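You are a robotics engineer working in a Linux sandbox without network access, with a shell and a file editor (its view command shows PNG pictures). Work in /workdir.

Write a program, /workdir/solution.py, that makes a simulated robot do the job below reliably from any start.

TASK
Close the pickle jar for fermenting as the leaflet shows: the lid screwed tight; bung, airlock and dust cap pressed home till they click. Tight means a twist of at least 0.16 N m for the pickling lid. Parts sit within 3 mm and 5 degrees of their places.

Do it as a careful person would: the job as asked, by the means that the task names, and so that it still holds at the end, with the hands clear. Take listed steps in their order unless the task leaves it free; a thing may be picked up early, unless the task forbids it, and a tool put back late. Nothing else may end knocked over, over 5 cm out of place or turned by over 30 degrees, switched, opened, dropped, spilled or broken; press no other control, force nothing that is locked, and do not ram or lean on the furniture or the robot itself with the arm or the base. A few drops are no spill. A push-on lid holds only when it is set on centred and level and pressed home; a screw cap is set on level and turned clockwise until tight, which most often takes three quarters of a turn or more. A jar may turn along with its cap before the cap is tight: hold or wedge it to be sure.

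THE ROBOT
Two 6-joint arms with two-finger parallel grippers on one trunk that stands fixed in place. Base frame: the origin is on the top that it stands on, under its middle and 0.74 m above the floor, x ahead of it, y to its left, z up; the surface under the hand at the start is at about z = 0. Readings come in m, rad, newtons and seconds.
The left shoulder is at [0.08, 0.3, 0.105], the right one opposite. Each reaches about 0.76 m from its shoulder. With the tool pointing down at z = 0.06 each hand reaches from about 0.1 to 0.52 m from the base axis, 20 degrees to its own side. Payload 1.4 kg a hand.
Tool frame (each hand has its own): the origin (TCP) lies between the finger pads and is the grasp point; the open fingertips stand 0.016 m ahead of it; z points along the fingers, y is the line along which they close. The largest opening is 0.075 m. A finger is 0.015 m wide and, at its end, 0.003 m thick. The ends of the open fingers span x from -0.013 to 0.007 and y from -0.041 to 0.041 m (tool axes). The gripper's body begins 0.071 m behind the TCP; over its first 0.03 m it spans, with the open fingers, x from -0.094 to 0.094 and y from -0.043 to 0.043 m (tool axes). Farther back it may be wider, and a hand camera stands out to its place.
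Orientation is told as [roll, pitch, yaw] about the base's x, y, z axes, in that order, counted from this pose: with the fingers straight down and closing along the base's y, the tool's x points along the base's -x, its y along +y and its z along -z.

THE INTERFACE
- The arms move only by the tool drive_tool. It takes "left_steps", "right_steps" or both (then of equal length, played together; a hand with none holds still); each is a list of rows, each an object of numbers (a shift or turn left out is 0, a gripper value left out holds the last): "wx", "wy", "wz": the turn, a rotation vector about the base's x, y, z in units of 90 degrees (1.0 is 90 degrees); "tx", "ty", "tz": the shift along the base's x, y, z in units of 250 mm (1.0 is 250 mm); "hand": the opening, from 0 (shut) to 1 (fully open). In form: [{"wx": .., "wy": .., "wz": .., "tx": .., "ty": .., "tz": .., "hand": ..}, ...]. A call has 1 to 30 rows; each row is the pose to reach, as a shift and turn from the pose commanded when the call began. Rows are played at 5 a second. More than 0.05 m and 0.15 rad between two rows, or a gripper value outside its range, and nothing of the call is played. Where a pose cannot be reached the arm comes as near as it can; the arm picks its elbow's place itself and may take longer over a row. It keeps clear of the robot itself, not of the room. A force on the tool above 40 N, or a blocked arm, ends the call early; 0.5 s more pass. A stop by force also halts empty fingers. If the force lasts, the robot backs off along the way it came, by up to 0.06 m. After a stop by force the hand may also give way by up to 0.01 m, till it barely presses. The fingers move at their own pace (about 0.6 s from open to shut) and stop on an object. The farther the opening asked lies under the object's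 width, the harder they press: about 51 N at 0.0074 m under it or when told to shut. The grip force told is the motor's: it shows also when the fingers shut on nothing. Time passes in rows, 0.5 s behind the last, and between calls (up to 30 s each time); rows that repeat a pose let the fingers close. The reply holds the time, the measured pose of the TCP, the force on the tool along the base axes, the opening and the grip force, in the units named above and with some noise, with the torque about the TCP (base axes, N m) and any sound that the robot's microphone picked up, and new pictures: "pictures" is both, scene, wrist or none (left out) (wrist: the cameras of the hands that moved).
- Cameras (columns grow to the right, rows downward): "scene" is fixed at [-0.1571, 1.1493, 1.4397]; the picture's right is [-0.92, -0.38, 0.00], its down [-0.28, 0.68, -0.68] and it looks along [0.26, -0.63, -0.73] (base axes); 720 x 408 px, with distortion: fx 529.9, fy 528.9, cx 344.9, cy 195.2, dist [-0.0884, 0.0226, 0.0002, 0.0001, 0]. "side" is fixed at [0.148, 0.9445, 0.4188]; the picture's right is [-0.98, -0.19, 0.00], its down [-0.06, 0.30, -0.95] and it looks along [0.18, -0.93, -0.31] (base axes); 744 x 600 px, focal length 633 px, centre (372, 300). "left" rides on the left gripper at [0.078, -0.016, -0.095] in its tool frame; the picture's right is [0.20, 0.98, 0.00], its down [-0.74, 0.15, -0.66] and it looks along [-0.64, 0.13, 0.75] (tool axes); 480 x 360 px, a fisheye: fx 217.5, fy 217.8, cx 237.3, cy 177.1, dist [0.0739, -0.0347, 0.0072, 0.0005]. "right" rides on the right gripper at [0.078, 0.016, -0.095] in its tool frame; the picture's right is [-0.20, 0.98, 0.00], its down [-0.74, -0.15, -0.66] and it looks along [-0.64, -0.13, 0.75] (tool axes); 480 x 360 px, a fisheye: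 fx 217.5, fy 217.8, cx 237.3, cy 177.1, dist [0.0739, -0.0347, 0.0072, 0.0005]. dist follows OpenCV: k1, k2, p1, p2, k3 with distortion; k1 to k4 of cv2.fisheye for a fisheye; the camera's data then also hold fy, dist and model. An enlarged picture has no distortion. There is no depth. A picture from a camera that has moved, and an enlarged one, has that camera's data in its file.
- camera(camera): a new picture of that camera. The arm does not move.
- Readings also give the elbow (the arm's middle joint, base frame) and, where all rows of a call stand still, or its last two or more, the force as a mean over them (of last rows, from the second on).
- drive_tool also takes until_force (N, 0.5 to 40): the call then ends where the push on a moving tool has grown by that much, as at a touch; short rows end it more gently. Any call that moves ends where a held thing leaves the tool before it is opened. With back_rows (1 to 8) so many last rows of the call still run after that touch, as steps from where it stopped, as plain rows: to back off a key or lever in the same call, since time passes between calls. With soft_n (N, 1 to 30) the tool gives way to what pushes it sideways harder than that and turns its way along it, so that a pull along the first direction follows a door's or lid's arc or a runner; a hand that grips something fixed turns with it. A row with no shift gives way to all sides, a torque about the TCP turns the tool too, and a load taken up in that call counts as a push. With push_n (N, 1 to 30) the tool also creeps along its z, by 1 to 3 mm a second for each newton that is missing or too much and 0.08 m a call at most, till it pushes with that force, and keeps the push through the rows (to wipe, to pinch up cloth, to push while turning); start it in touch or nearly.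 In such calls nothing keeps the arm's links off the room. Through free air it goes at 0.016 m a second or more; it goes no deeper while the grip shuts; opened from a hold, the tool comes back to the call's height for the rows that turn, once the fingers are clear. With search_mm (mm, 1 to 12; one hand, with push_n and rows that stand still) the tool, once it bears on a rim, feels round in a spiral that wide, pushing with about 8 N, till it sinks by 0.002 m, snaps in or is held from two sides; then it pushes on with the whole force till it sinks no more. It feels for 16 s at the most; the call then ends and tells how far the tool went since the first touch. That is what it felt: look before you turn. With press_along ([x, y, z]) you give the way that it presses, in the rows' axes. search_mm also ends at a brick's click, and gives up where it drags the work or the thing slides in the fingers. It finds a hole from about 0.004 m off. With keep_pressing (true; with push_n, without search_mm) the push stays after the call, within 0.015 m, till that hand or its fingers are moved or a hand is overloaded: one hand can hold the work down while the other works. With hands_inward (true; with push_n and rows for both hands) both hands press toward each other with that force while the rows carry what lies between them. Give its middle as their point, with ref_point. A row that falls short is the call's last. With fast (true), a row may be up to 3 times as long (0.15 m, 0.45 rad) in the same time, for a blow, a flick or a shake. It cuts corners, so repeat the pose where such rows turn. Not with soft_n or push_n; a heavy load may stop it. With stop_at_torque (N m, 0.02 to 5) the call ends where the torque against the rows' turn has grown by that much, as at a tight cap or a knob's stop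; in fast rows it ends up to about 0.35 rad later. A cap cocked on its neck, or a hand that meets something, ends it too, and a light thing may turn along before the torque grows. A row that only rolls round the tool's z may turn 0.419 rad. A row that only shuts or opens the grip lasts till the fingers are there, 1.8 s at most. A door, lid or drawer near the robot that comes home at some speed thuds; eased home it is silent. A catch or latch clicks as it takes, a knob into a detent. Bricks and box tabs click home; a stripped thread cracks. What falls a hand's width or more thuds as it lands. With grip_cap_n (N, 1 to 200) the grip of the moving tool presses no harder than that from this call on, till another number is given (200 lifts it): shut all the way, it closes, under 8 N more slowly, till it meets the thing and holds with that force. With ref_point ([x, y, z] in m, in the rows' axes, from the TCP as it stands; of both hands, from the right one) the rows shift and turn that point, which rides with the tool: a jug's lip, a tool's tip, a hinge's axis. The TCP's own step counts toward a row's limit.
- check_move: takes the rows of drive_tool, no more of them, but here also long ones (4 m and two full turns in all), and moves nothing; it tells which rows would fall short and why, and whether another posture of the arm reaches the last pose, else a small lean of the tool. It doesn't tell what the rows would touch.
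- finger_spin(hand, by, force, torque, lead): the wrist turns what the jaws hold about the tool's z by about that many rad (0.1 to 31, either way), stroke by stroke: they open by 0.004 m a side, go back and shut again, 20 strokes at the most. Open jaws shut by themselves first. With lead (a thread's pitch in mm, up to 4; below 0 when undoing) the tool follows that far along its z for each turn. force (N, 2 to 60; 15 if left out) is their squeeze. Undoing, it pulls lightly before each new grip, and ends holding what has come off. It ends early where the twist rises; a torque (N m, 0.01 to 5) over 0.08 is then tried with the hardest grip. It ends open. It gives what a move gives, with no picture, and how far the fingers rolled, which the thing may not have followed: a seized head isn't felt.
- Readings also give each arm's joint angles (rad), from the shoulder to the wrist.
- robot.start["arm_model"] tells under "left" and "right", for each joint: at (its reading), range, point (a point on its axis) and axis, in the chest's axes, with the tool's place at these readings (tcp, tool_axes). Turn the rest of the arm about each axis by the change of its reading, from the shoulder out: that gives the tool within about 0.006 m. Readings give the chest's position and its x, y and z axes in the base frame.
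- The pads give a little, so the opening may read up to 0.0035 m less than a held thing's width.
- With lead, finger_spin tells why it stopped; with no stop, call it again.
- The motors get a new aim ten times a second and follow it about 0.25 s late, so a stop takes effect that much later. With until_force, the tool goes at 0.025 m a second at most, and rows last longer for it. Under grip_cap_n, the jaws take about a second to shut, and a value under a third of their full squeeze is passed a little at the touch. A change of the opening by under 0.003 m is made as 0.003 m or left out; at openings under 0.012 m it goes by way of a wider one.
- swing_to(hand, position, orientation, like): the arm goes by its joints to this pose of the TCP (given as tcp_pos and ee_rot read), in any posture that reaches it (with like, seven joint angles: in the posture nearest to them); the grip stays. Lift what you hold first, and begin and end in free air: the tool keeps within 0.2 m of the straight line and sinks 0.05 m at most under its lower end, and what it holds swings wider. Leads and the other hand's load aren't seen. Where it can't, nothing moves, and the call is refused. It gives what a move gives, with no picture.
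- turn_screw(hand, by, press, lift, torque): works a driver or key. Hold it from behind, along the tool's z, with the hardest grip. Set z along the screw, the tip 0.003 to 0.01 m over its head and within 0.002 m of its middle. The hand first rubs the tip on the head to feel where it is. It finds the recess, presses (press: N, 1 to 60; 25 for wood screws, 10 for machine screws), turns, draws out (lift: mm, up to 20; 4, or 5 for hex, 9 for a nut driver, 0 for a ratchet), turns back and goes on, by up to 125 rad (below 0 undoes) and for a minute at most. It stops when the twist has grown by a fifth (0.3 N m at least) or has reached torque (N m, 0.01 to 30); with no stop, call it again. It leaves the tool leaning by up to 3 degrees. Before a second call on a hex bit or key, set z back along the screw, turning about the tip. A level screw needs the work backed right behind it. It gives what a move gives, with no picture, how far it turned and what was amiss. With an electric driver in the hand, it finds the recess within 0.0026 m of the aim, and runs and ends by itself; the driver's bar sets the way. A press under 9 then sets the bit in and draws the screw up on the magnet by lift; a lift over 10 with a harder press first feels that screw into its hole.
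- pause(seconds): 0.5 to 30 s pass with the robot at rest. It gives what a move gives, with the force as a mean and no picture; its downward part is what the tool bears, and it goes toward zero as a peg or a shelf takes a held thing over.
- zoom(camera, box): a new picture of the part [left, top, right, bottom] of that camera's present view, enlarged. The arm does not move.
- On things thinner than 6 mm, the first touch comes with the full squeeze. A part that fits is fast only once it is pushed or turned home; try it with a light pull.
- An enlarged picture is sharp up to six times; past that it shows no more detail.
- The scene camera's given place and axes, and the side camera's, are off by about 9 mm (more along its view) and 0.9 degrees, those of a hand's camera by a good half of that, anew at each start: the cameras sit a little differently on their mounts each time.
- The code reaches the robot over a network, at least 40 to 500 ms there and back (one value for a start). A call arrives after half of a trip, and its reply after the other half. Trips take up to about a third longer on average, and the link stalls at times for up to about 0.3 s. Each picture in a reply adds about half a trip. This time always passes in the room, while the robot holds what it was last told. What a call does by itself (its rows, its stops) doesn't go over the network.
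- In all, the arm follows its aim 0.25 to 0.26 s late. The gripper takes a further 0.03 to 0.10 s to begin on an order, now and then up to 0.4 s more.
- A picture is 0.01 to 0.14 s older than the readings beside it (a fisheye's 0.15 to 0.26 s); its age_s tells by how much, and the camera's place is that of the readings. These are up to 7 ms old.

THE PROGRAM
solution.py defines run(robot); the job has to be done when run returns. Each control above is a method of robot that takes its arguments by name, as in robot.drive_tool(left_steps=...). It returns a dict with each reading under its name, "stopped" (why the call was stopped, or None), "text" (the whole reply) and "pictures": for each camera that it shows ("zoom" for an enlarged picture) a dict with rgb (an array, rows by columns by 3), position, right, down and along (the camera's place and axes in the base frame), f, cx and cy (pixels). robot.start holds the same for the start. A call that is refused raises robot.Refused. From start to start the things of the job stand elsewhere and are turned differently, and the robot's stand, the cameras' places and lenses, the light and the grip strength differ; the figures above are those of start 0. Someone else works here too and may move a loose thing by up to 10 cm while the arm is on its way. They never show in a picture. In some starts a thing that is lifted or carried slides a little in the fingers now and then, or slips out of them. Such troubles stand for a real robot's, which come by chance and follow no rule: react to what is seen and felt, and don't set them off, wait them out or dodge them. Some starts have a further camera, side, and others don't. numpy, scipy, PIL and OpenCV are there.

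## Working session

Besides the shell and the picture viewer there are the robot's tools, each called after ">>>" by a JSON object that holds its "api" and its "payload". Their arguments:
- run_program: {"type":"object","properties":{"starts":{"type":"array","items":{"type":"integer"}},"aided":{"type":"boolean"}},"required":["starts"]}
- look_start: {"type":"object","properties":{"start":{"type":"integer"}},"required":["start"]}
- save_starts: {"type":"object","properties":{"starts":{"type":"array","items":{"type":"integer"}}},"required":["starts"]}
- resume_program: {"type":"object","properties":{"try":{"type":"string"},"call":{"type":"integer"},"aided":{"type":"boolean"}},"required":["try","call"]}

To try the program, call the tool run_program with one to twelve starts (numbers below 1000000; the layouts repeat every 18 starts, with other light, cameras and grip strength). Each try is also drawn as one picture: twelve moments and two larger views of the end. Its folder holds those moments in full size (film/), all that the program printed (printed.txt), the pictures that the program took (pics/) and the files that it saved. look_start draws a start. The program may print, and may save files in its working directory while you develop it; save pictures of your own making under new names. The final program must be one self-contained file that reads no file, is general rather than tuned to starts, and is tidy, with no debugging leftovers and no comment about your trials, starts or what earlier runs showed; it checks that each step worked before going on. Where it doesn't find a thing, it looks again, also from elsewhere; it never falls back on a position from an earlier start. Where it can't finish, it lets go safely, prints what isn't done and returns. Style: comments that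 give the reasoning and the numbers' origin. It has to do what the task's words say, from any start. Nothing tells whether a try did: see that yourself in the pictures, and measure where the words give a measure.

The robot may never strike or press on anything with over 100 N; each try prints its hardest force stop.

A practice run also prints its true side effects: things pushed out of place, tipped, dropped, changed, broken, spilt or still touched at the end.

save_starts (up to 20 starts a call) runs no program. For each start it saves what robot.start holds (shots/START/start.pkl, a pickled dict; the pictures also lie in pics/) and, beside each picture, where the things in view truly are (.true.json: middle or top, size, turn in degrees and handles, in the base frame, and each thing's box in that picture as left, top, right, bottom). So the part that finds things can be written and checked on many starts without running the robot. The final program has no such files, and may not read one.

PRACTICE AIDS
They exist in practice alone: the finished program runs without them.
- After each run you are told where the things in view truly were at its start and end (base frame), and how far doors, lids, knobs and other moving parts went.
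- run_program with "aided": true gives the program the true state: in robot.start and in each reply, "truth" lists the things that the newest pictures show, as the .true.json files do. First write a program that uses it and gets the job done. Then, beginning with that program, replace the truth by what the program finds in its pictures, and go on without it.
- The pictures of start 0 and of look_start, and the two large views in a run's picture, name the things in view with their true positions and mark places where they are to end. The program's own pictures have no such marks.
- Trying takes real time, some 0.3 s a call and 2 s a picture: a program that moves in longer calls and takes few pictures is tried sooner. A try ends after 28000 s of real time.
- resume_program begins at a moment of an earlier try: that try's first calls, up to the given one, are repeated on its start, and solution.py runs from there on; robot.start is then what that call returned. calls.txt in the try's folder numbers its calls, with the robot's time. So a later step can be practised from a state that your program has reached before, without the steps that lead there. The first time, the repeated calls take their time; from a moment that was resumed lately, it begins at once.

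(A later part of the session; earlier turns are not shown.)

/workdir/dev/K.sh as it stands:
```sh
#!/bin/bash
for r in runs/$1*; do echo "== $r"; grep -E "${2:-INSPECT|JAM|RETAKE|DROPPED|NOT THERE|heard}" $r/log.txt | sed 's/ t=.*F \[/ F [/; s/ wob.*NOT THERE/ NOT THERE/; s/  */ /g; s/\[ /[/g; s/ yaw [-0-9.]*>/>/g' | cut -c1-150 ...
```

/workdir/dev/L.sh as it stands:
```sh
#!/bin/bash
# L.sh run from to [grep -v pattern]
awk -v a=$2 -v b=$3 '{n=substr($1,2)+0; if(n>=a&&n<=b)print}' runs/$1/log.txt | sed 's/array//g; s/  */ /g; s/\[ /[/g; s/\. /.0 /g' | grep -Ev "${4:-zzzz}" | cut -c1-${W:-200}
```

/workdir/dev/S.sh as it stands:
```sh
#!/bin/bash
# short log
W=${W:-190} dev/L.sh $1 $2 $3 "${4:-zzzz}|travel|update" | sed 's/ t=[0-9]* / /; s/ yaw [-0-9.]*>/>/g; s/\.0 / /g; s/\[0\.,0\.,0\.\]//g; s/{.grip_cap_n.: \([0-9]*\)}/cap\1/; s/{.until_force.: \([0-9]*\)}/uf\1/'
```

>>> {"api": "run_program", "payload": {"starts": [111,112,113,117,118,157,165,158,138,173,136,166], "aided": true}}

```text
start 111: the program ran to its end; ended at 631 s after 322 calls; force stops 0; side effects: none; picture: runs/038_start111/film.png
truly, at the start (base frame, m): pressing disc middle [0.167, 0.026, 0.02], turned -16.0 degrees; stoneware weight middle [0.079, 0.089, 0.014], turned -27.0 degrees; day ring middle [0.278, 0.249, 0.006], turned -61.0 degrees; airlock bell middle [0.318, -0.405, 0.017], turned 68.0 degrees; pickling lid middle [0.359, 0.104, 0.021], turned 53.0 degrees; rubber bung middle [0.168, -0.183, 0.013], turned 82.0 degrees; airlock middle [0.514, -0.186, 0.038], turned 134.0 degrees; dust cap middle [0.288, -0.276, 0.007], turned 44.0 degrees; airlock block middle [0.39, -0.29, 0.014], turned -90.0 degrees; pickle jar middle [0.35, -0.07, 0.086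], turned -90.0 degrees; pickling leaflet middle [0.587, 0.109, 0.133], turned -80.0 degrees; canning jar middle [0.7, -0.49, 0.059], turned -76.0 degrees; canning jar middle [0.67, -0.6, 0.059], turned -101.0 degrees
truly, at the end (base frame, m): pressing disc middle [0.348, -0.069, 0.14], turned -54.0 degrees; stoneware weight middle [0.349, -0.069, 0.139], turned 46.0 degrees; day ring middle [0.351, -0.07, 0.173], turned -91.0 degrees; airlock bell middle [0.349, -0.07, 0.23], turned 129.0 degrees; pickling lid middle [0.35, -0.07, 0.17], turned -62.0 degrees; rubber bung middle [0.35, -0.07, 0.19], turned 106.0 degrees; airlock middle [0.35, -0.07, 0.221], turned 157.0 degrees; dust cap middle [0.35, -0.07, 0.256], turned 115.0 degrees; airlock block middle [0.39, -0.29, 0.014], turned -90.0 degrees; pickle jar middle [0.35, -0.07, 0.086], turned -92.0 degrees
The jar is closed: the lid is tight, and the bung, the airlock and the cap are home.

start 112: the program ran to its end; ended at 630 s after 340 calls; force stops 0; side effects: none; picture: runs/038_start112/film.png
truly, at the start (base frame, m): pressing disc middle [0.407, 0.252, 0.02], turned -14.0 degrees; stoneware weight middle [0.157, 0.041, 0.014], turned 141.0 degrees; day ring middle [0.337, 0.373, 0.006], turned -106.0 degrees; airlock bell middle [0.454, -0.14, 0.017], turned 133.0 degrees; pickling lid middle [0.49, 0.127, 0.021], turned 107.0 degrees; rubber bung middle [0.288, 0.083, 0.013], turned 41.0 degrees; airlock middle [0.323, -0.452, 0.038], turned -153.0 degrees; dust cap middle [0.338, -0.383, 0.007], turned -2.0 degrees; airlock block middle [0.44, -0.24, 0.014], turned -90.0 degrees; pickle jar middle [0.4, -0.02, 0.086], turned -90.0 degrees; pickling leaflet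 middle [0.694, 0.271, 0.133], turned -91.0 degrees; canning jar middle [0.75, -0.44, 0.059], turned -76.0 degrees; canning jar middle [0.72, -0.55, 0.059], turned -101.0 degrees
truly, at the end (base frame, m): pressing disc middle [0.398, -0.02, 0.14], turned -53.0 degrees; stoneware weight middle [0.399, -0.02, 0.139], turned 105.0 degrees; day ring middle [0.4, -0.019, 0.173], turned -166.0 degrees; airlock bell middle [0.4, -0.021, 0.23], turned 171.0 degrees; pickling lid middle [0.4, -0.02, 0.17], turned -3.0 degrees; rubber bung middle [0.4, -0.02, 0.19], turned 21.0 degrees; airlock middle [0.4, -0.02, 0.221], turned -81.0 degrees; dust cap middle [0.4, -0.02, 0.256], turned -16.0 degrees; airlock block middle [0.44, -0.24, 0.014], turned -90.0 degrees
The jar is closed: the lid is tight, and the bung, the airlock and the cap are home.

start 113: the program ran to its end; ended at 537 s after 301 calls; force stops 0; side effects: none; picture: runs/038_start113/film.png
truly, at the start (base frame, m): pressing disc middle [0.221, 0.081, 0.02], turned -86.0 degrees; stoneware weight middle [0.311, 0.211, 0.014], turned -37.0 degrees; day ring middle [0.542, -0.036, 0.006], turned 164.0 degrees; airlock bell middle [0.319, -0.175, 0.017], turned 91.0 degrees; pickling lid middle [0.327, 0.375, 0.021], turned -76.0 degrees; rubber bung middle [0.494, -0.36, 0.013], turned -32.0 degrees; airlock middle [0.272, -0.336, 0.038], turned 146.0 degrees; dust cap middle [0.348, -0.417, 0.007], turned -170.0 degrees; airlock block middle [0.39, -0.24, 0.014], turned -90.0 degrees; pickling leaflet middle [0.628, 0.302, 0.133], turned -89.0 degrees; pickle jar middle [0.35, -0.02, 0.086], turned -90.0 degrees; canning jar middle [0.7, -0.44, 0.059], turned -76.0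 degrees; canning jar middle [0.67, -0.55, 0.059], turned -101.0 degrees
truly, at the end (base frame, m): pressing disc middle [0.348, -0.02, 0.14], turned -111.0 degrees; stoneware weight middle [0.348, -0.019, 0.139], turned -67.0 degrees; day ring middle [0.349, -0.02, 0.173], turned 171.0 degrees; airlock bell middle [0.349, -0.02, 0.23], turned 137.0 degrees; pickling lid middle [0.35, -0.02, 0.17], turned 128.0 degrees; rubber bung middle [0.35, -0.02, 0.19], turned 19.0 degrees; airlock middle [0.35, -0.02, 0.221], turned 132.0 degrees; dust cap middle [0.35, -0.02, 0.256], turned -102.0 degrees; airlock block middle [0.39, -0.24, 0.014], turned -90.0 degrees; pickling leaflet middle [0.628, 0.302, 0.133], turned -89.0 degrees; canning jar middle [0.67, -0.55, 0.059], turned -101.0 degrees
The jar is closed: the lid is tight, and the bung, the airlock and the cap are home.

start 117: the program ran to its end; ended at 669 s after 319 calls; force stops 0; side effects: none; picture: runs/038_start117/film.png
truly, at the start (base frame, m): pressing disc middle [0.285, 0.215, 0.02], turned 171.0 degrees; stoneware weight middle [0.156, 0.138, 0.014], turned -95.0 degrees; day ring middle [0.444, 0.036, 0.006], turned 140.0 degrees; airlock bell middle [0.121, -0.132, 0.017], turned -162.0 degrees; pickling lid middle [0.18, 0.043, 0.021], turned 171.0 degrees; rubber bung middle [0.43, -0.356, 0.013], turned 100.0 degrees; airlock middle [0.463, -0.051, 0.038], turned -114.0 degrees; dust cap middle [0.223, -0.139, 0.007], turned -170.0 degrees; pickling leaflet middle [0.529, 0.33, 0.133], turned -88.0 degrees; airlock block middle [0.34, -0.24, 0.014], turned -90.0 degrees; canning jar middle [0.65, -0.44, 0.059], turned -76.0 degrees; pickle jar middle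 [0.3, -0.02, 0.086], turned -90.0 degrees; canning jar middle [0.62, -0.55, 0.059], turned -101.0 degrees
truly, at the end (base frame, m): pressing disc middle [0.298, -0.021, 0.14], turned 136.0 degrees; day ring middle [0.3, -0.019, 0.173], turned 114.0 degrees; airlock bell middle [0.301, -0.02, 0.23], turned -123.0 degrees; pickling lid middle [0.299, -0.02, 0.17], turned 64.0 degrees; rubber bung middle [0.299, -0.02, 0.19], turned 159.0 degrees; airlock middle [0.299, -0.02, 0.221], turned -111.0 degrees; dust cap middle [0.299, -0.02, 0.256], turned 138.0 degrees; airlock block middle [0.34, -0.24, 0.014], turned -90.0 degrees; pickling leaflet middle [0.529, 0.33, 0.133], turned -88.0 degrees; canning jar middle [0.62, -0.55, 0.059], turned -101.0 degrees; canning jar middle [0.65, -0.44, 0.059], turned -76.0 degrees; pickle jar middle [0.299, -0.02, 0.086], turned -91.0 degrees
The jar is closed: the lid is tight, and the bung, the airlock and the cap are home.

start 118: the program ran to its end; ended at 561 s after 319 calls; force stops 0; side effects: none; picture: runs/038_start118/film.png
truly, at the start (base frame, m): pressing disc middle [0.389, 0.232, 0.02], turned 86.0 degrees; stoneware weight middle [0.477, 0.094, 0.014], turned -65.0 degrees; day ring middle [0.339, 0.096, 0.006], turned -57.0 degrees; airlock bell middle [0.361, -0.23, 0.017], turned -131.0 degrees; pickling lid middle [0.194, 0.04, 0.021], turned 112.0 degrees; rubber bung middle [0.432, -0.146, 0.013], turned 178.0 degrees; airlock middle [0.222, -0.208, 0.038], turned -106.0 degrees; dust cap middle [0.395, -0.393, 0.007], turned 109.0 degrees; airlock block middle [0.44, -0.24, 0.014], turned -90.0 degrees; pickle jar middle [0.4, -0.02, 0.086], turned -90.0 degrees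; pickling leaflet middle [0.679, 0.166, 0.133], turned -79.0 degrees; canning jar middle [0.75, -0.44, 0.059], turned -76.0 degrees; canning jar middle [0.72, -0.55, 0.059], turned -101.0 degrees
truly, at the end (base frame, m): pressing disc middle [0.399, -0.019, 0.14], turned 54.0 degrees; day ring middle [0.399, -0.019, 0.173], turned -42.0 degrees; airlock bell middle [0.399, -0.021, 0.23], turned -96.0 degrees; pickling lid middle [0.4, -0.02, 0.17], turned 40.0 degrees; rubber bung middle [0.4, -0.02, 0.19], turned 125.0 degrees; airlock middle [0.4, -0.02, 0.221], turned -80.0 degrees; dust cap middle [0.4, -0.02, 0.256], turned 163.0 degrees; airlock block middle [0.44, -0.24, 0.014], turned -90.0 degrees
The jar is closed: the lid is tight, and the bung, the airlock and the cap are home.

start 157: the program ran to its end; ended at 613 s after 316 calls; force stops 0; side effects: none; picture: runs/038_start157/film.png
truly, at the start (base frame, m): pressing disc middle [0.232, 0.134, 0.02], turned 67.0 degrees; stoneware weight middle [0.517, -0.087, 0.014], turned 44.0 degrees; day ring middle [0.264, 0.295, 0.006], turned 120.0 degrees; airlock bell middle [0.155, -0.131, 0.017], turned -89.0 degrees; pickling lid middle [0.416, 0.195, 0.021], turned -40.0 degrees; rubber bung middle [0.322, -0.223, 0.013], turned 114.0 degrees; airlock middle [0.556, -0.266, 0.038], turned 59.0 degrees; dust cap middle [0.356, -0.346, 0.007], turned 103.0 degrees; airlock block middle [0.44, -0.29, 0.014], turned -90.0 degrees; pickle jar middle [0.4, -0.07, 0.086], turned -90.0 degrees; pickling leaflet middle [0.682, 0.185, 0.133], turned -91.0 degrees; canning jar middle [0.75, -0.49, 0.059], turned -76.0 degrees
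truly, at the end (base frame, m): pressing disc middle [0.4, -0.069, 0.14], turned 31.0 degrees; stoneware weight middle [0.399, -0.07, 0.139], turned 41.0 degrees; day ring middle [0.4, -0.07, 0.173], turned 36.0 degrees; pickling lid middle [0.4, -0.07, 0.17], turned -161.0 degrees; rubber bung middle [0.4, -0.07, 0.19], turned 132.0 degrees; airlock middle [0.4, -0.07, 0.221], turned 89.0 degrees; dust cap middle [0.4, -0.07, 0.256], turned 138.0 degrees; airlock block middle [0.44, -0.29, 0.014], turned -90.0 degrees; pickle jar middle [0.4, -0.07, 0.086], turned -92.0 degrees
The jar is closed: the lid is tight, and the bung, the airlock and the cap are home.

start 165: the program ran to its end; ended at 770 s after 389 calls; force stops 0; side effects: none; picture: runs/038_start165/film.png
truly, at the start (base frame, m): pressing disc middle [0.167, 0.026, 0.02], turned -16.0 degrees; stoneware weight middle [0.079, 0.089, 0.014], turned -27.0 degrees; day ring middle [0.278, 0.249, 0.006], turned -61.0 degrees; airlock bell middle [0.318, -0.405, 0.017], turned 68.0 degrees; pickling lid middle [0.359, 0.104, 0.021], turned 53.0 degrees; rubber bung middle [0.168, -0.183, 0.013], turned 82.0 degrees; airlock middle [0.514, -0.186, 0.038], turned 134.0 degrees; dust cap middle [0.288, -0.276, 0.007], turned 44.0 degrees; airlock block middle [0.39, -0.29, 0.014], turned -90.0 degrees; pickle jar middle [0.35, -0.07, 0.086], turned -90.0 degrees; pickling leaflet middle [0.587, 0.109, 0.133], turned -80.0 degrees; canning jar middle [0.7, -0.49, 0.059], turned -76.0 degrees; canning jar middle [0.67, -0.6, 0.059], turned -101.0 degrees
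truly, at the end (base frame, m): pressing disc middle [0.35, -0.07, 0.14], turned -53.0 degrees; stoneware weight middle [0.349, -0.069, 0.139], turned 8.0 degrees; day ring middle [0.35, -0.07, 0.173], turned -91.0 degrees; airlock bell middle [0.35, -0.07, 0.23], turned 129.0 degrees; pickling lid middle [0.35, -0.07, 0.17], turned -58.0 degrees; rubber bung middle [0.35, -0.07, 0.19], turned 107.0 degrees; airlock middle [0.35, -0.07, 0.221], turned 157.0 degrees; dust cap middle [0.35, -0.07, 0.256], turned 129.0 degrees; airlock block middle [0.39, -0.29, 0.014], turned -90.0 degrees; pickle jar middle [0.35, -0.07, 0.086], turned -92.0 degrees
The jar is closed: the lid is tight, and the bung, the airlock and the cap are home.

start 158: the program ran to its end; ended at 581 s after 325 calls; force stops 0; side effects: none; picture: runs/038_start158/film.png
truly, at the start (base frame, m): pressing disc middle [0.082, 0.082, 0.02], turned -173.0 degrees; stoneware weight middle [0.303, -0.256, 0.014], turned -28.0 degrees; day ring middle [0.368, 0.105, 0.006], turned 139.0 degrees; airlock bell middle [0.293, -0.172, 0.017], turned -159.0 degrees; pickling lid middle [0.502, 0.154, 0.021], turned 179.0 degrees; rubber bung middle [0.286, -0.013, 0.013], turned 88.0 degrees; airlock middle [0.248, -0.083, 0.038], turned 57.0 degrees; dust cap middle [0.431, -0.49, 0.007], turned -75.0 degrees; airlock block middle [0.44, -0.34, 0.014], turned -90.0 degrees; pickle jar middle [0.4, -0.12, 0.086], turned -90.0 degrees; pickling leaflet middle [0.692, 0.18, 0.133], turned -89.0 degrees; canning jar middle [0.75, -0.54, 0.059], turned -76.0 degrees
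truly, at the end (base frame, m): pressing disc middle [0.4, -0.122, 0.14], turned 139.0 degrees; stoneware weight middle [0.401, -0.121, 0.139], turned -7.0 degrees; day ring middle [0.4, -0.121, 0.173], turned 129.0 degrees; airlock bell middle [0.401, -0.118, 0.23], turned -149.0 degrees; pickling lid middle [0.4, -0.12, 0.17], turned -7.0 degrees; rubber bung middle [0.4, -0.12, 0.19], turned 65.0 degrees; airlock middle [0.4, -0.12, 0.221], turned 37.0 degrees; dust cap middle [0.4, -0.12, 0.256], turned -20.0 degrees; airlock block middle [0.44, -0.34, 0.014], turned -90.0 degrees; pickle jar middle [0.4, -0.12, 0.086], turned -92.0 degrees
The jar is closed: the lid is tight, and the bung, the airlock and the cap are home.

start 138: the program ran to its end; ended at 704 s after 327 calls; force stops 0; side effects: none; picture: runs/038_start138/film.png
truly, at the start (base frame, m): pressing disc middle [0.193, 0.093, 0.02], turned 70.0 degrees; stoneware weight middle [0.347, -0.081, 0.014], turned 40.0 degrees; day ring middle [0.448, 0.218, 0.006], turned -155.0 degrees; airlock bell middle [0.289, -0.575, 0.017], turned -106.0 degrees; pickling lid middle [0.38, 0.055, 0.021], turned 134.0 degrees; rubber bung middle [0.199, -0.118, 0.013], turned -23.0 degrees; airlock middle [0.251, -0.227, 0.038], turned 175.0 degrees; dust cap middle [0.202, -0.355, 0.007], turned 32.0 degrees; pickle jar middle [0.4, -0.22, 0.086], turned -90.0 degrees; airlock block middle [0.44, -0.44, 0.014], turned -90.0 degrees; pickling leaflet middle [0.704, 0.029, 0.133], turned -86.0 degrees
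truly, at the end (base frame, m): pressing disc middle [0.399, -0.22, 0.14], turned 10.0 degrees; stoneware weight middle [0.4, -0.221, 0.139], turned 14.0 degrees; day ring middle [0.399, -0.221, 0.173], turned 100.0 degrees; airlock bell middle [0.399, -0.22, 0.23], turned -43.0 degrees; pickling lid middle [0.4, -0.22, 0.17], turned 8.0 degrees; rubber bung middle [0.4, -0.22, 0.19], turned -22.0 degrees; airlock middle [0.4, -0.22, 0.221], turned 101.0 degrees; dust cap middle [0.4, -0.22, 0.256], turned 154.0 degrees; airlock block middle [0.44, -0.44, 0.014], turned -90.0 degrees; pickle jar middle [0.4, -0.22, 0.086], turned -92.0 degrees; pressing plunger middle [0.4, 0.79, 0.05], turned -90.0 degrees
The jar is closed: the lid is tight, and the bung, the airlock and the cap are home.

start 173: the program ran to its end; ended at 567 s after 317 calls; force stops 0; side effects: none; picture: runs/038_start173/film.png
truly, at the start (base frame, m): pressing disc middle [0.139, 0.531, 0.02], turned -88.0 degrees; stoneware weight middle [0.299, 0.071, 0.014], turned -30.0 degrees; day ring middle [0.34, 0.677, 0.006], turned -147.0 degrees; airlock bell middle [0.121, 0.048, 0.017], turned 116.0 degrees; pickling lid middle [0.395, 0.36, 0.021], turned -111.0 degrees; rubber bung middle [0.213, 0.149, 0.013], turned -129.0 degrees; airlock middle [0.286, -0.101, 0.038], turned 173.0 degrees; dust cap middle [0.334, -0.234, 0.007], turned -122.0 degrees; pickle jar middle [0.4, 0.18, 0.086], turned -90.0 degrees; airlock block middle [0.44, -0.04, 0.014], turned -90.0 degrees; canning jar middle [0.72, -0.35, 0.059], turned -101.0 degrees; pickling leaflet middle [0.659, 0.525, 0.133], turned -84.0 degrees; canning jar middle [0.75, -0.24, 0.059], turned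 -76.0 degrees
truly, at the end (base frame, m): pressing disc middle [0.399, 0.181, 0.14], turned 178.0 degrees; stoneware weight middle [0.399, 0.181, 0.139], turned 24.0 degrees; day ring middle [0.399, 0.179, 0.173], turned 139.0 degrees; airlock bell middle [0.399, 0.18, 0.23], turned -132.0 degrees; pickling lid middle [0.4, 0.18, 0.17], turned 127.0 degrees; rubber bung middle [0.4, 0.18, 0.19], turned 165.0 degrees; airlock middle [0.4, 0.18, 0.221], turned -145.0 degrees; dust cap middle [0.4, 0.18, 0.256], turned -76.0 degrees; pickle jar middle [0.4, 0.18, 0.086], turned -92.0 degrees; pickling leaflet middle [0.659, 0.525, 0.133], turned -84.0 degrees
The jar is closed: the lid is tight, and the bung, the airlock and the cap are home.

start 136: the program ran to its end; ended at 506 s after 306 calls; force stops 0; side effects: none; picture: runs/038_start136/film.png
truly, at the start (base frame, m): pressing disc middle [0.389, 0.232, 0.02], turned 86.0 degrees; stoneware weight middle [0.477, 0.094, 0.014], turned -65.0 degrees; day ring middle [0.339, 0.096, 0.006], turned -57.0 degrees; airlock bell middle [0.361, -0.23, 0.017], turned -131.0 degrees; pickling lid middle [0.194, 0.04, 0.021], turned 112.0 degrees; rubber bung middle [0.432, -0.146, 0.013], turned 178.0 degrees; airlock middle [0.222, -0.208, 0.038], turned -106.0 degrees; dust cap middle [0.395, -0.393, 0.007], turned 109.0 degrees; airlock block middle [0.44, -0.24, 0.014], turned -90.0 degrees; pickle jar middle [0.4, -0.02, 0.086], turned -90.0 degrees; pickling leaflet middle [0.679, 0.166, 0.133], turned -79.0 degrees; canning jar middle [0.75, -0.44, 0.059], turned -76.0 degrees; canning jar middle [0.72, -0.55, 0.059], turned -101.0 degrees
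truly, at the end (base frame, m): pressing disc middle [0.399, -0.019, 0.14], turned 54.0 degrees; day ring middle [0.4, -0.019, 0.173], turned -41.0 degrees; airlock bell middle [0.399, -0.022, 0.23], turned -103.0 degrees; pickling lid middle [0.4, -0.02, 0.17], turned 38.0 degrees; rubber bung middle [0.4, -0.02, 0.19], turned 110.0 degrees; airlock middle [0.4, -0.02, 0.221], turned -78.0 degrees; dust cap middle [0.4, -0.02, 0.256], turned 163.0 degrees; airlock block middle [0.44, -0.24, 0.014], turned -90.0 degrees
The jar is closed: the lid is tight, and the bung, the airlock and the cap are home.

start 166: the program ran to its end; ended at 575 s after 305 calls; force stops 0; side effects: none; picture: runs/038_start166/film.png
truly, at the start (base frame, m): pressing disc middle [0.407, 0.252, 0.02], turned -14.0 degrees; stoneware weight middle [0.157, 0.041, 0.014], turned 141.0 degrees; day ring middle [0.337, 0.373, 0.006], turned -106.0 degrees; airlock bell middle [0.454, -0.14, 0.017], turned 133.0 degrees; pickling lid middle [0.49, 0.127, 0.021], turned 107.0 degrees; rubber bung middle [0.288, 0.083, 0.013], turned 41.0 degrees; airlock middle [0.323, -0.452, 0.038], turned -153.0 degrees; dust cap middle [0.338, -0.383, 0.007], turned -2.0 degrees; airlock block middle [0.44, -0.24, 0.014], turned -90.0 degrees; pickle jar middle [0.4, -0.02, 0.086], turned -90.0 degrees; pickling leaflet middle [0.694, 0.271, 0.133], turned -91.0 degrees; canning jar middle [0.75, -0.44, 0.059], turned -76.0 degrees; canning jar middle [0.72, -0.55, 0.059], turned -101.0 degrees
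truly, at the end (base frame, m): pressing disc middle [0.399, -0.021, 0.14], turned -52.0 degrees; stoneware weight middle [0.399, -0.021, 0.139], turned 105.0 degrees; day ring middle [0.399, -0.019, 0.173], turned -166.0 degrees; airlock bell middle [0.402, -0.019, 0.23], turned 166.0 degrees; pickling lid middle [0.4, -0.02, 0.17], turned -4.0 degrees; rubber bung middle [0.4, -0.02, 0.19], turned 15.0 degrees; airlock middle [0.4, -0.02, 0.221], turned -81.0 degrees; dust cap middle [0.4, -0.02, 0.256], turned 54.0 degrees; airlock block middle [0.44, -0.24, 0.014], turned -90.0 degrees
The jar is closed: the lid is tight, and the bung, the airlock and the cap are home.
```

```bash
cd /workdir && dev/K.sh 038 'JAM|RETAKE|DROPPED|NOT THERE|pop|REPLAN|WIDE' | grep -v "^The jar is"
```

```text
== runs/038_start111
== runs/038_start112
[21] measure disc sup 0.1 169 NOT THERE
[297] DROPPED cap [21.8 -263.4 194.1]
[297] DROPPED cap
== runs/038_start113
[2] measure disc sup 0.23 89 NOT THERE
== runs/038_start117
[3] measure airlock sup 0.18 139 NOT THERE
== runs/038_start118
[166] JAM [-0.5 -0.9 189.8]
== runs/038_start136
== runs/038_start138
[304] JAM [-0.2 0.6 258.9]
== runs/038_start157
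[80] measure lid sup 0.21 296 NOT THERE
[301] F [-1.2,0.3,14.1] M [-0.01,-0.12,-0.03] o 41.9 22.1 {'heard': 'snap, pop'}
== runs/038_start158
[26] measure disc sup 0.07 170 NOT THERE
== runs/038_start165
[78] DROPPED weight [-149.9 93.7 200.3]
[78] DROPPED weight
[110] measure weight sup 0.09 217 NOT THERE
== runs/038_start166
== runs/038_start173
[23] measure disc sup 0.17 176 NOT THERE
```

```bash
cd /workdir && W=190 dev/S.sh 038_start157 295 316 'lag|held|STATE' | sed 's/ wob [0-9.]* / /; s/ off \[[^]]*\]//'; grep -h "heard" runs/038_start157/log.txt | sed 's/ t=.*F \[/ F [/' | cut -c1-120; grep -A0 "^301 " runs/038_start157/texts.txt | cut -c1-200; grep -ih "pop" runs/038_start157/texts.txt | cut -c1-400
```

```text
[295] r 3r [-0.2,0.2,-4.9] [0.4,-0.3,-0.1] uf8 -> [400.7,-74.2,280.1] F [-1.2,-0.3,-0.7] M [0.,0.03,0.] o 41.6 58.1 
[296] jar sup 0.7 278 moved [0.5 0.4 0.1] axis [0 -0.] err [1.6 1.9 0.6]
[296] REL [-0.3 -0.8 268.9] foot [-0.3 -0.7 262.4] axis [-0.1 -0.3] <cap [0 -1 269] tilt 0>
[297] r 7r [0.8,0.9,-12.5] [-0.2,0.,0.2] uf5 -> [401.5,-73.7,268.] F [-1.,0.4,3.1] M [-0.07,0.03,0.] o 41.6 57.5 
[298] jar sup 0.69 260 moved [0.1 -0.5 -0.4] axis [0.1 0 ] err [2.2 2.2 0.6]
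[298] REL [0.5 0 256.9] foot [0.5 0.1 250.4] axis [-0.1 -0.3] <cap [1 0 257] tilt 0>
[299] r 7r [-7.4,-2.5,-7.4] [-1.1,2.3,0.4] {'grip_cap_n': 11.8} -> [400.3,-72.6,267.6] F [0.5,0.3,5.1] M [0.01,-0.03,-0.02] o 41.9 15.4 
[300] r 8r [-7.2,-5.5,-10.7] [-2.,2.7,-0.1] {'grip_cap_n': 18.3} -> [400.1,-72.1,266.1] F [-0.5,-0.3,10.1] M [-0.01,-0.01,0.02] o 41.9 14.7 
[301] r 8r [-8.5,-6.5,-8.4] [-2.,2.6,0.] {'grip_cap_n': 23.5} -> [398.9,-73.8,263.5] F [-1.2,0.3,14.1] M [-0.01,-0.12,-0.03] o 41.9 22.1 {'heard': 'snap, pop'}
[302] r 9r [-12.2,-8.4,-9.6] [-2.5,3.5,0.] {'grip_cap_n': 28.7} -> [397.9,-74.7,260.5] F [0.,0.3,18.7] M [0.03,-0.08,-0.04] o 41.6 29.4 {'heard': 'snap'}
[303] r 5r [-2.,-0.9,-1.4] [-0.3,0.6,-0.1] {'grip_cap_n': 28.7} -> [398.,-74.6,260.] F [-0.7,0.1,19.] M [0.02,-0.2,-0.03] o 41.6 28.4 
[304] r 7r [6.9,4.6,7.4] [1.5,-2.4,0.] {'grip_cap_n': 21.29} -> [398.2,-74.,262.9] F [-0.3,0.1,14.7] M [0.09,-0.1,-0.07] o 41.6 24.3 
[305] r 8r [9.4,5.9,11.2] [2.2,-3.2,-0.3] {'grip_cap_n': 17.7046} -> [398.6,-73.2,265.1] F [1.3,0.6,7.1] M [0.06,-0.12,-0.01] o 41.9 18 
[306] r 8r [9.6,4.2,8.2] [1.5,-2.9,-0.3] {'grip_cap_n': 9.8422} -> [400.1,-74.4,266.5] F [1.6,1.9,3.2] M [0.01,0.01,-0.05] o 41.9 12.8 
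[307] r 10r [12.9,8.8,13.1] [2.8,-4.,-0.2] {'grip_cap_n': 7.4944} -> [400.7,-73.7,267.7] F [-0.4,-0.3,-4.1] M [-0.02,-0.1,-0.02] o 42.2 7 
[308] r 6r [-3.4,-2.3,-4.2] [-0.9,1.1,0.] {'grip_cap_n': 6.6} -> [400.1,-73.5,267.] F [1.6,1.4,2.2] M [-0.07,-0.02,-0.03] o 42.2 5.9 
[309] r 9r [9.9,6.3,12.9] [2.2,-3.5,-0.1] {'grip_cap_n': 7.9} -> [401.,-73.7,268.4] F [0.1,0.9,-3.1] M [-0.05,0.05,-0.03] o 42.2 7 
[310] r 5r [1.1,2.,1.2] [0.5,-0.3,0.1] {'grip_cap_n': 7.9} -> [401.,-73.5,268.5] F [0.,0.1,-3.3] M [-0.04,0.01,-0.03] o 42.2 6.4 
[311] r 5r [0.6,0.4,1.] [0.2,-0.2,-0.1] {'grip_cap_n': 9.2} -> [400.7,-73.,268.4] F [0.1,0.3,-3.] M [-0.01,0.08,-0.04] o 42.2 6.4 
[312] r 7r [-4.1,-1.7,-7.2] [-0.8,1.8,-0.] {'grip_cap_n': 4.0} -> [400.9,-73.2,267.9] F [-0.4,-1.,0.2] M [-0.04,-0.01,-0.03] o 42.2 7.3 
[313] r 3r   cap200 -> [405.9,-69.8,273.] F [1.1,0.8,1.6] M [-0.05,0.02,-0.01] o 55.1 0.1 
[314] r 4r [-1.,-0.6,23.] [-0.2,0.1,0.4] -> [405.6,-68.8,297.4] F [-1.2,-1.7,-1.3] M [0.01,-0.01,0.04] o 55.1 0 
[315] jar sup 0.68 188 moved [-0.9 1 -0.2] axis [-0.2 -0.1] err [2.6 1.9 0.2]
[315] INSPECT cap sup 0.8 191 [-0.1 -0 249.1] [-0.1 -0.1] due 0 <cap [0 0 256] tilt 0>
[316] r 16r [-142.5,-380.3,-109.] [0.,29.,-67.7] -> [264.2,-450.,187.8] F [-0.4,-0.7,0.7] M [-0.02,-0.01,0.01] o 55.1 0 
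[205]    F [-1.2,-0.2,19.5] M [0.01,-0.19,-0.05] o 31.7 34.7  {'heard': 'snap'}
[241]    F [0.5,0.2,16.9] M [0.,-0.06,0.06] o 34.7 29.1  {'heard': 'snap'}
[301]    F [-1.2,0.3,14.1] M [-0.01,-0.12,-0.03] o 41.9 22.1  {'heard': 'snap, pop'}
[302]    F [0.,0.3,18.7] M [0.03,-0.08,-0.04] o 41.6 29.4  {'heard': 'snap'}
301 t: 579.9
heard: snap, pop
```

```bash
cd /workdir && ls && wc -l src/*.py && cat dev/build.py && cat dev/doc.txt && python dev/build.py && awk 'length>120{print FILENAME": "FNR": "length}' solution.py
```

```text
dev
pics
runs
shots
solution.py
src
start0
   159 src/a_kin.py
    63 src/b_room.py
   228 src/c_see.py
   280 src/d_fit.py
   309 src/e_arm.py
    77 src/f_spot.py
   148 src/g_table.py
   191 src/h_plan.py
   440 src/i_job.py
  1895 total
import glob,ast,builtins
parts=[''.join(l for l in open(f) if not l.rstrip().endswith('#D')).strip('\n') for f in sorted(glob.glob('/workdir/src/*.py'))]
s=open('/workdir/dev/doc.txt').read()+'\n\n\n'.join(parts)+'\n'
open('/workdir/solution.py','w').write(s);t=ast.parse(s)
loaded={n.id for n in ast.walk(t) if isinstance(n,ast.Name) and isinstance(n.ctx,ast.Load)}|{n.attr for n in ast.walk(t) if isinstance(n,ast.Attribute) and isinstance(n.ctx,ast.Load)}
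stored={n.id for n in ast.walk(t) if isinstance(n,ast.Name) and isinstance(n.ctx,ast.Store)}|{n.name for n in ast.walk(t) if isinstance(n,(ast.FunctionDef,ast.ClassDef))}|{n.arg for n in ast.walk(t) if isinstance(n,ast.arg)}|{(a.asname or a.name) for n in ast.walk(t) if isinstance(n,(ast.Import,ast.ImportFrom)) for a in n.names}
attrs={n.attr for n in ast.walk(t) if isinstance(n,ast.Attribute) and isinstance(n.ctx,ast.Store)}
print('undefined',{n.id for n in ast.walk(t) if isinstance(n,ast.Name)}-stored-set(dir(builtins)))
print('unused',{n for n in (stored|attrs)-loaded if not n.startswith('_')})
print(len(s.splitlines()),'lines; over 120:',sum(len(l)>120 for l in s.splitlines()))
"""Closes the pickle jar in the leaflet's order: disc, weight, lid, day ring, bung, airlock, bell, dust cap.

The arms' readings are off by up to 20 mm and 6 degrees, and the snuggest part has under 2 mm of play.
So all is measured with the hand cameras, by fitting the outlines of models to the pictures: a part
against the fingers when it is taken, and against the jar, in one picture, when it is put in. The lid
is turned till its twist stops the hand, and the push fits are pressed till their click is heard.
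Each part is looked at once it is let go, and taken hold of again if it isn't home. A part that has
been moved or has slipped out is searched for, stood up if need be, and fetched anew.
"""

undefined {'failure'}
unused set()
1893 lines; over 120: 20
solution.py: 489: 121
solution.py: 532: 121
solution.py: 696: 131
solution.py: 990: 122
solution.py: 1169: 123
solution.py: 1176: 121
solution.py: 1228: 131
solution.py: 1238: 131
solution.py: 1250: 125
solution.py: 1384: 121
solution.py: 1389: 121
solution.py: 1391: 121
solution.py: 1408: 123
solution.py: 1421: 122
solution.py: 1422: 123
solution.py: 1434: 121
solution.py: 1467: 124
solution.py: 1646: 129
solution.py: 1655: 129
solution.py: 1892: 121
```

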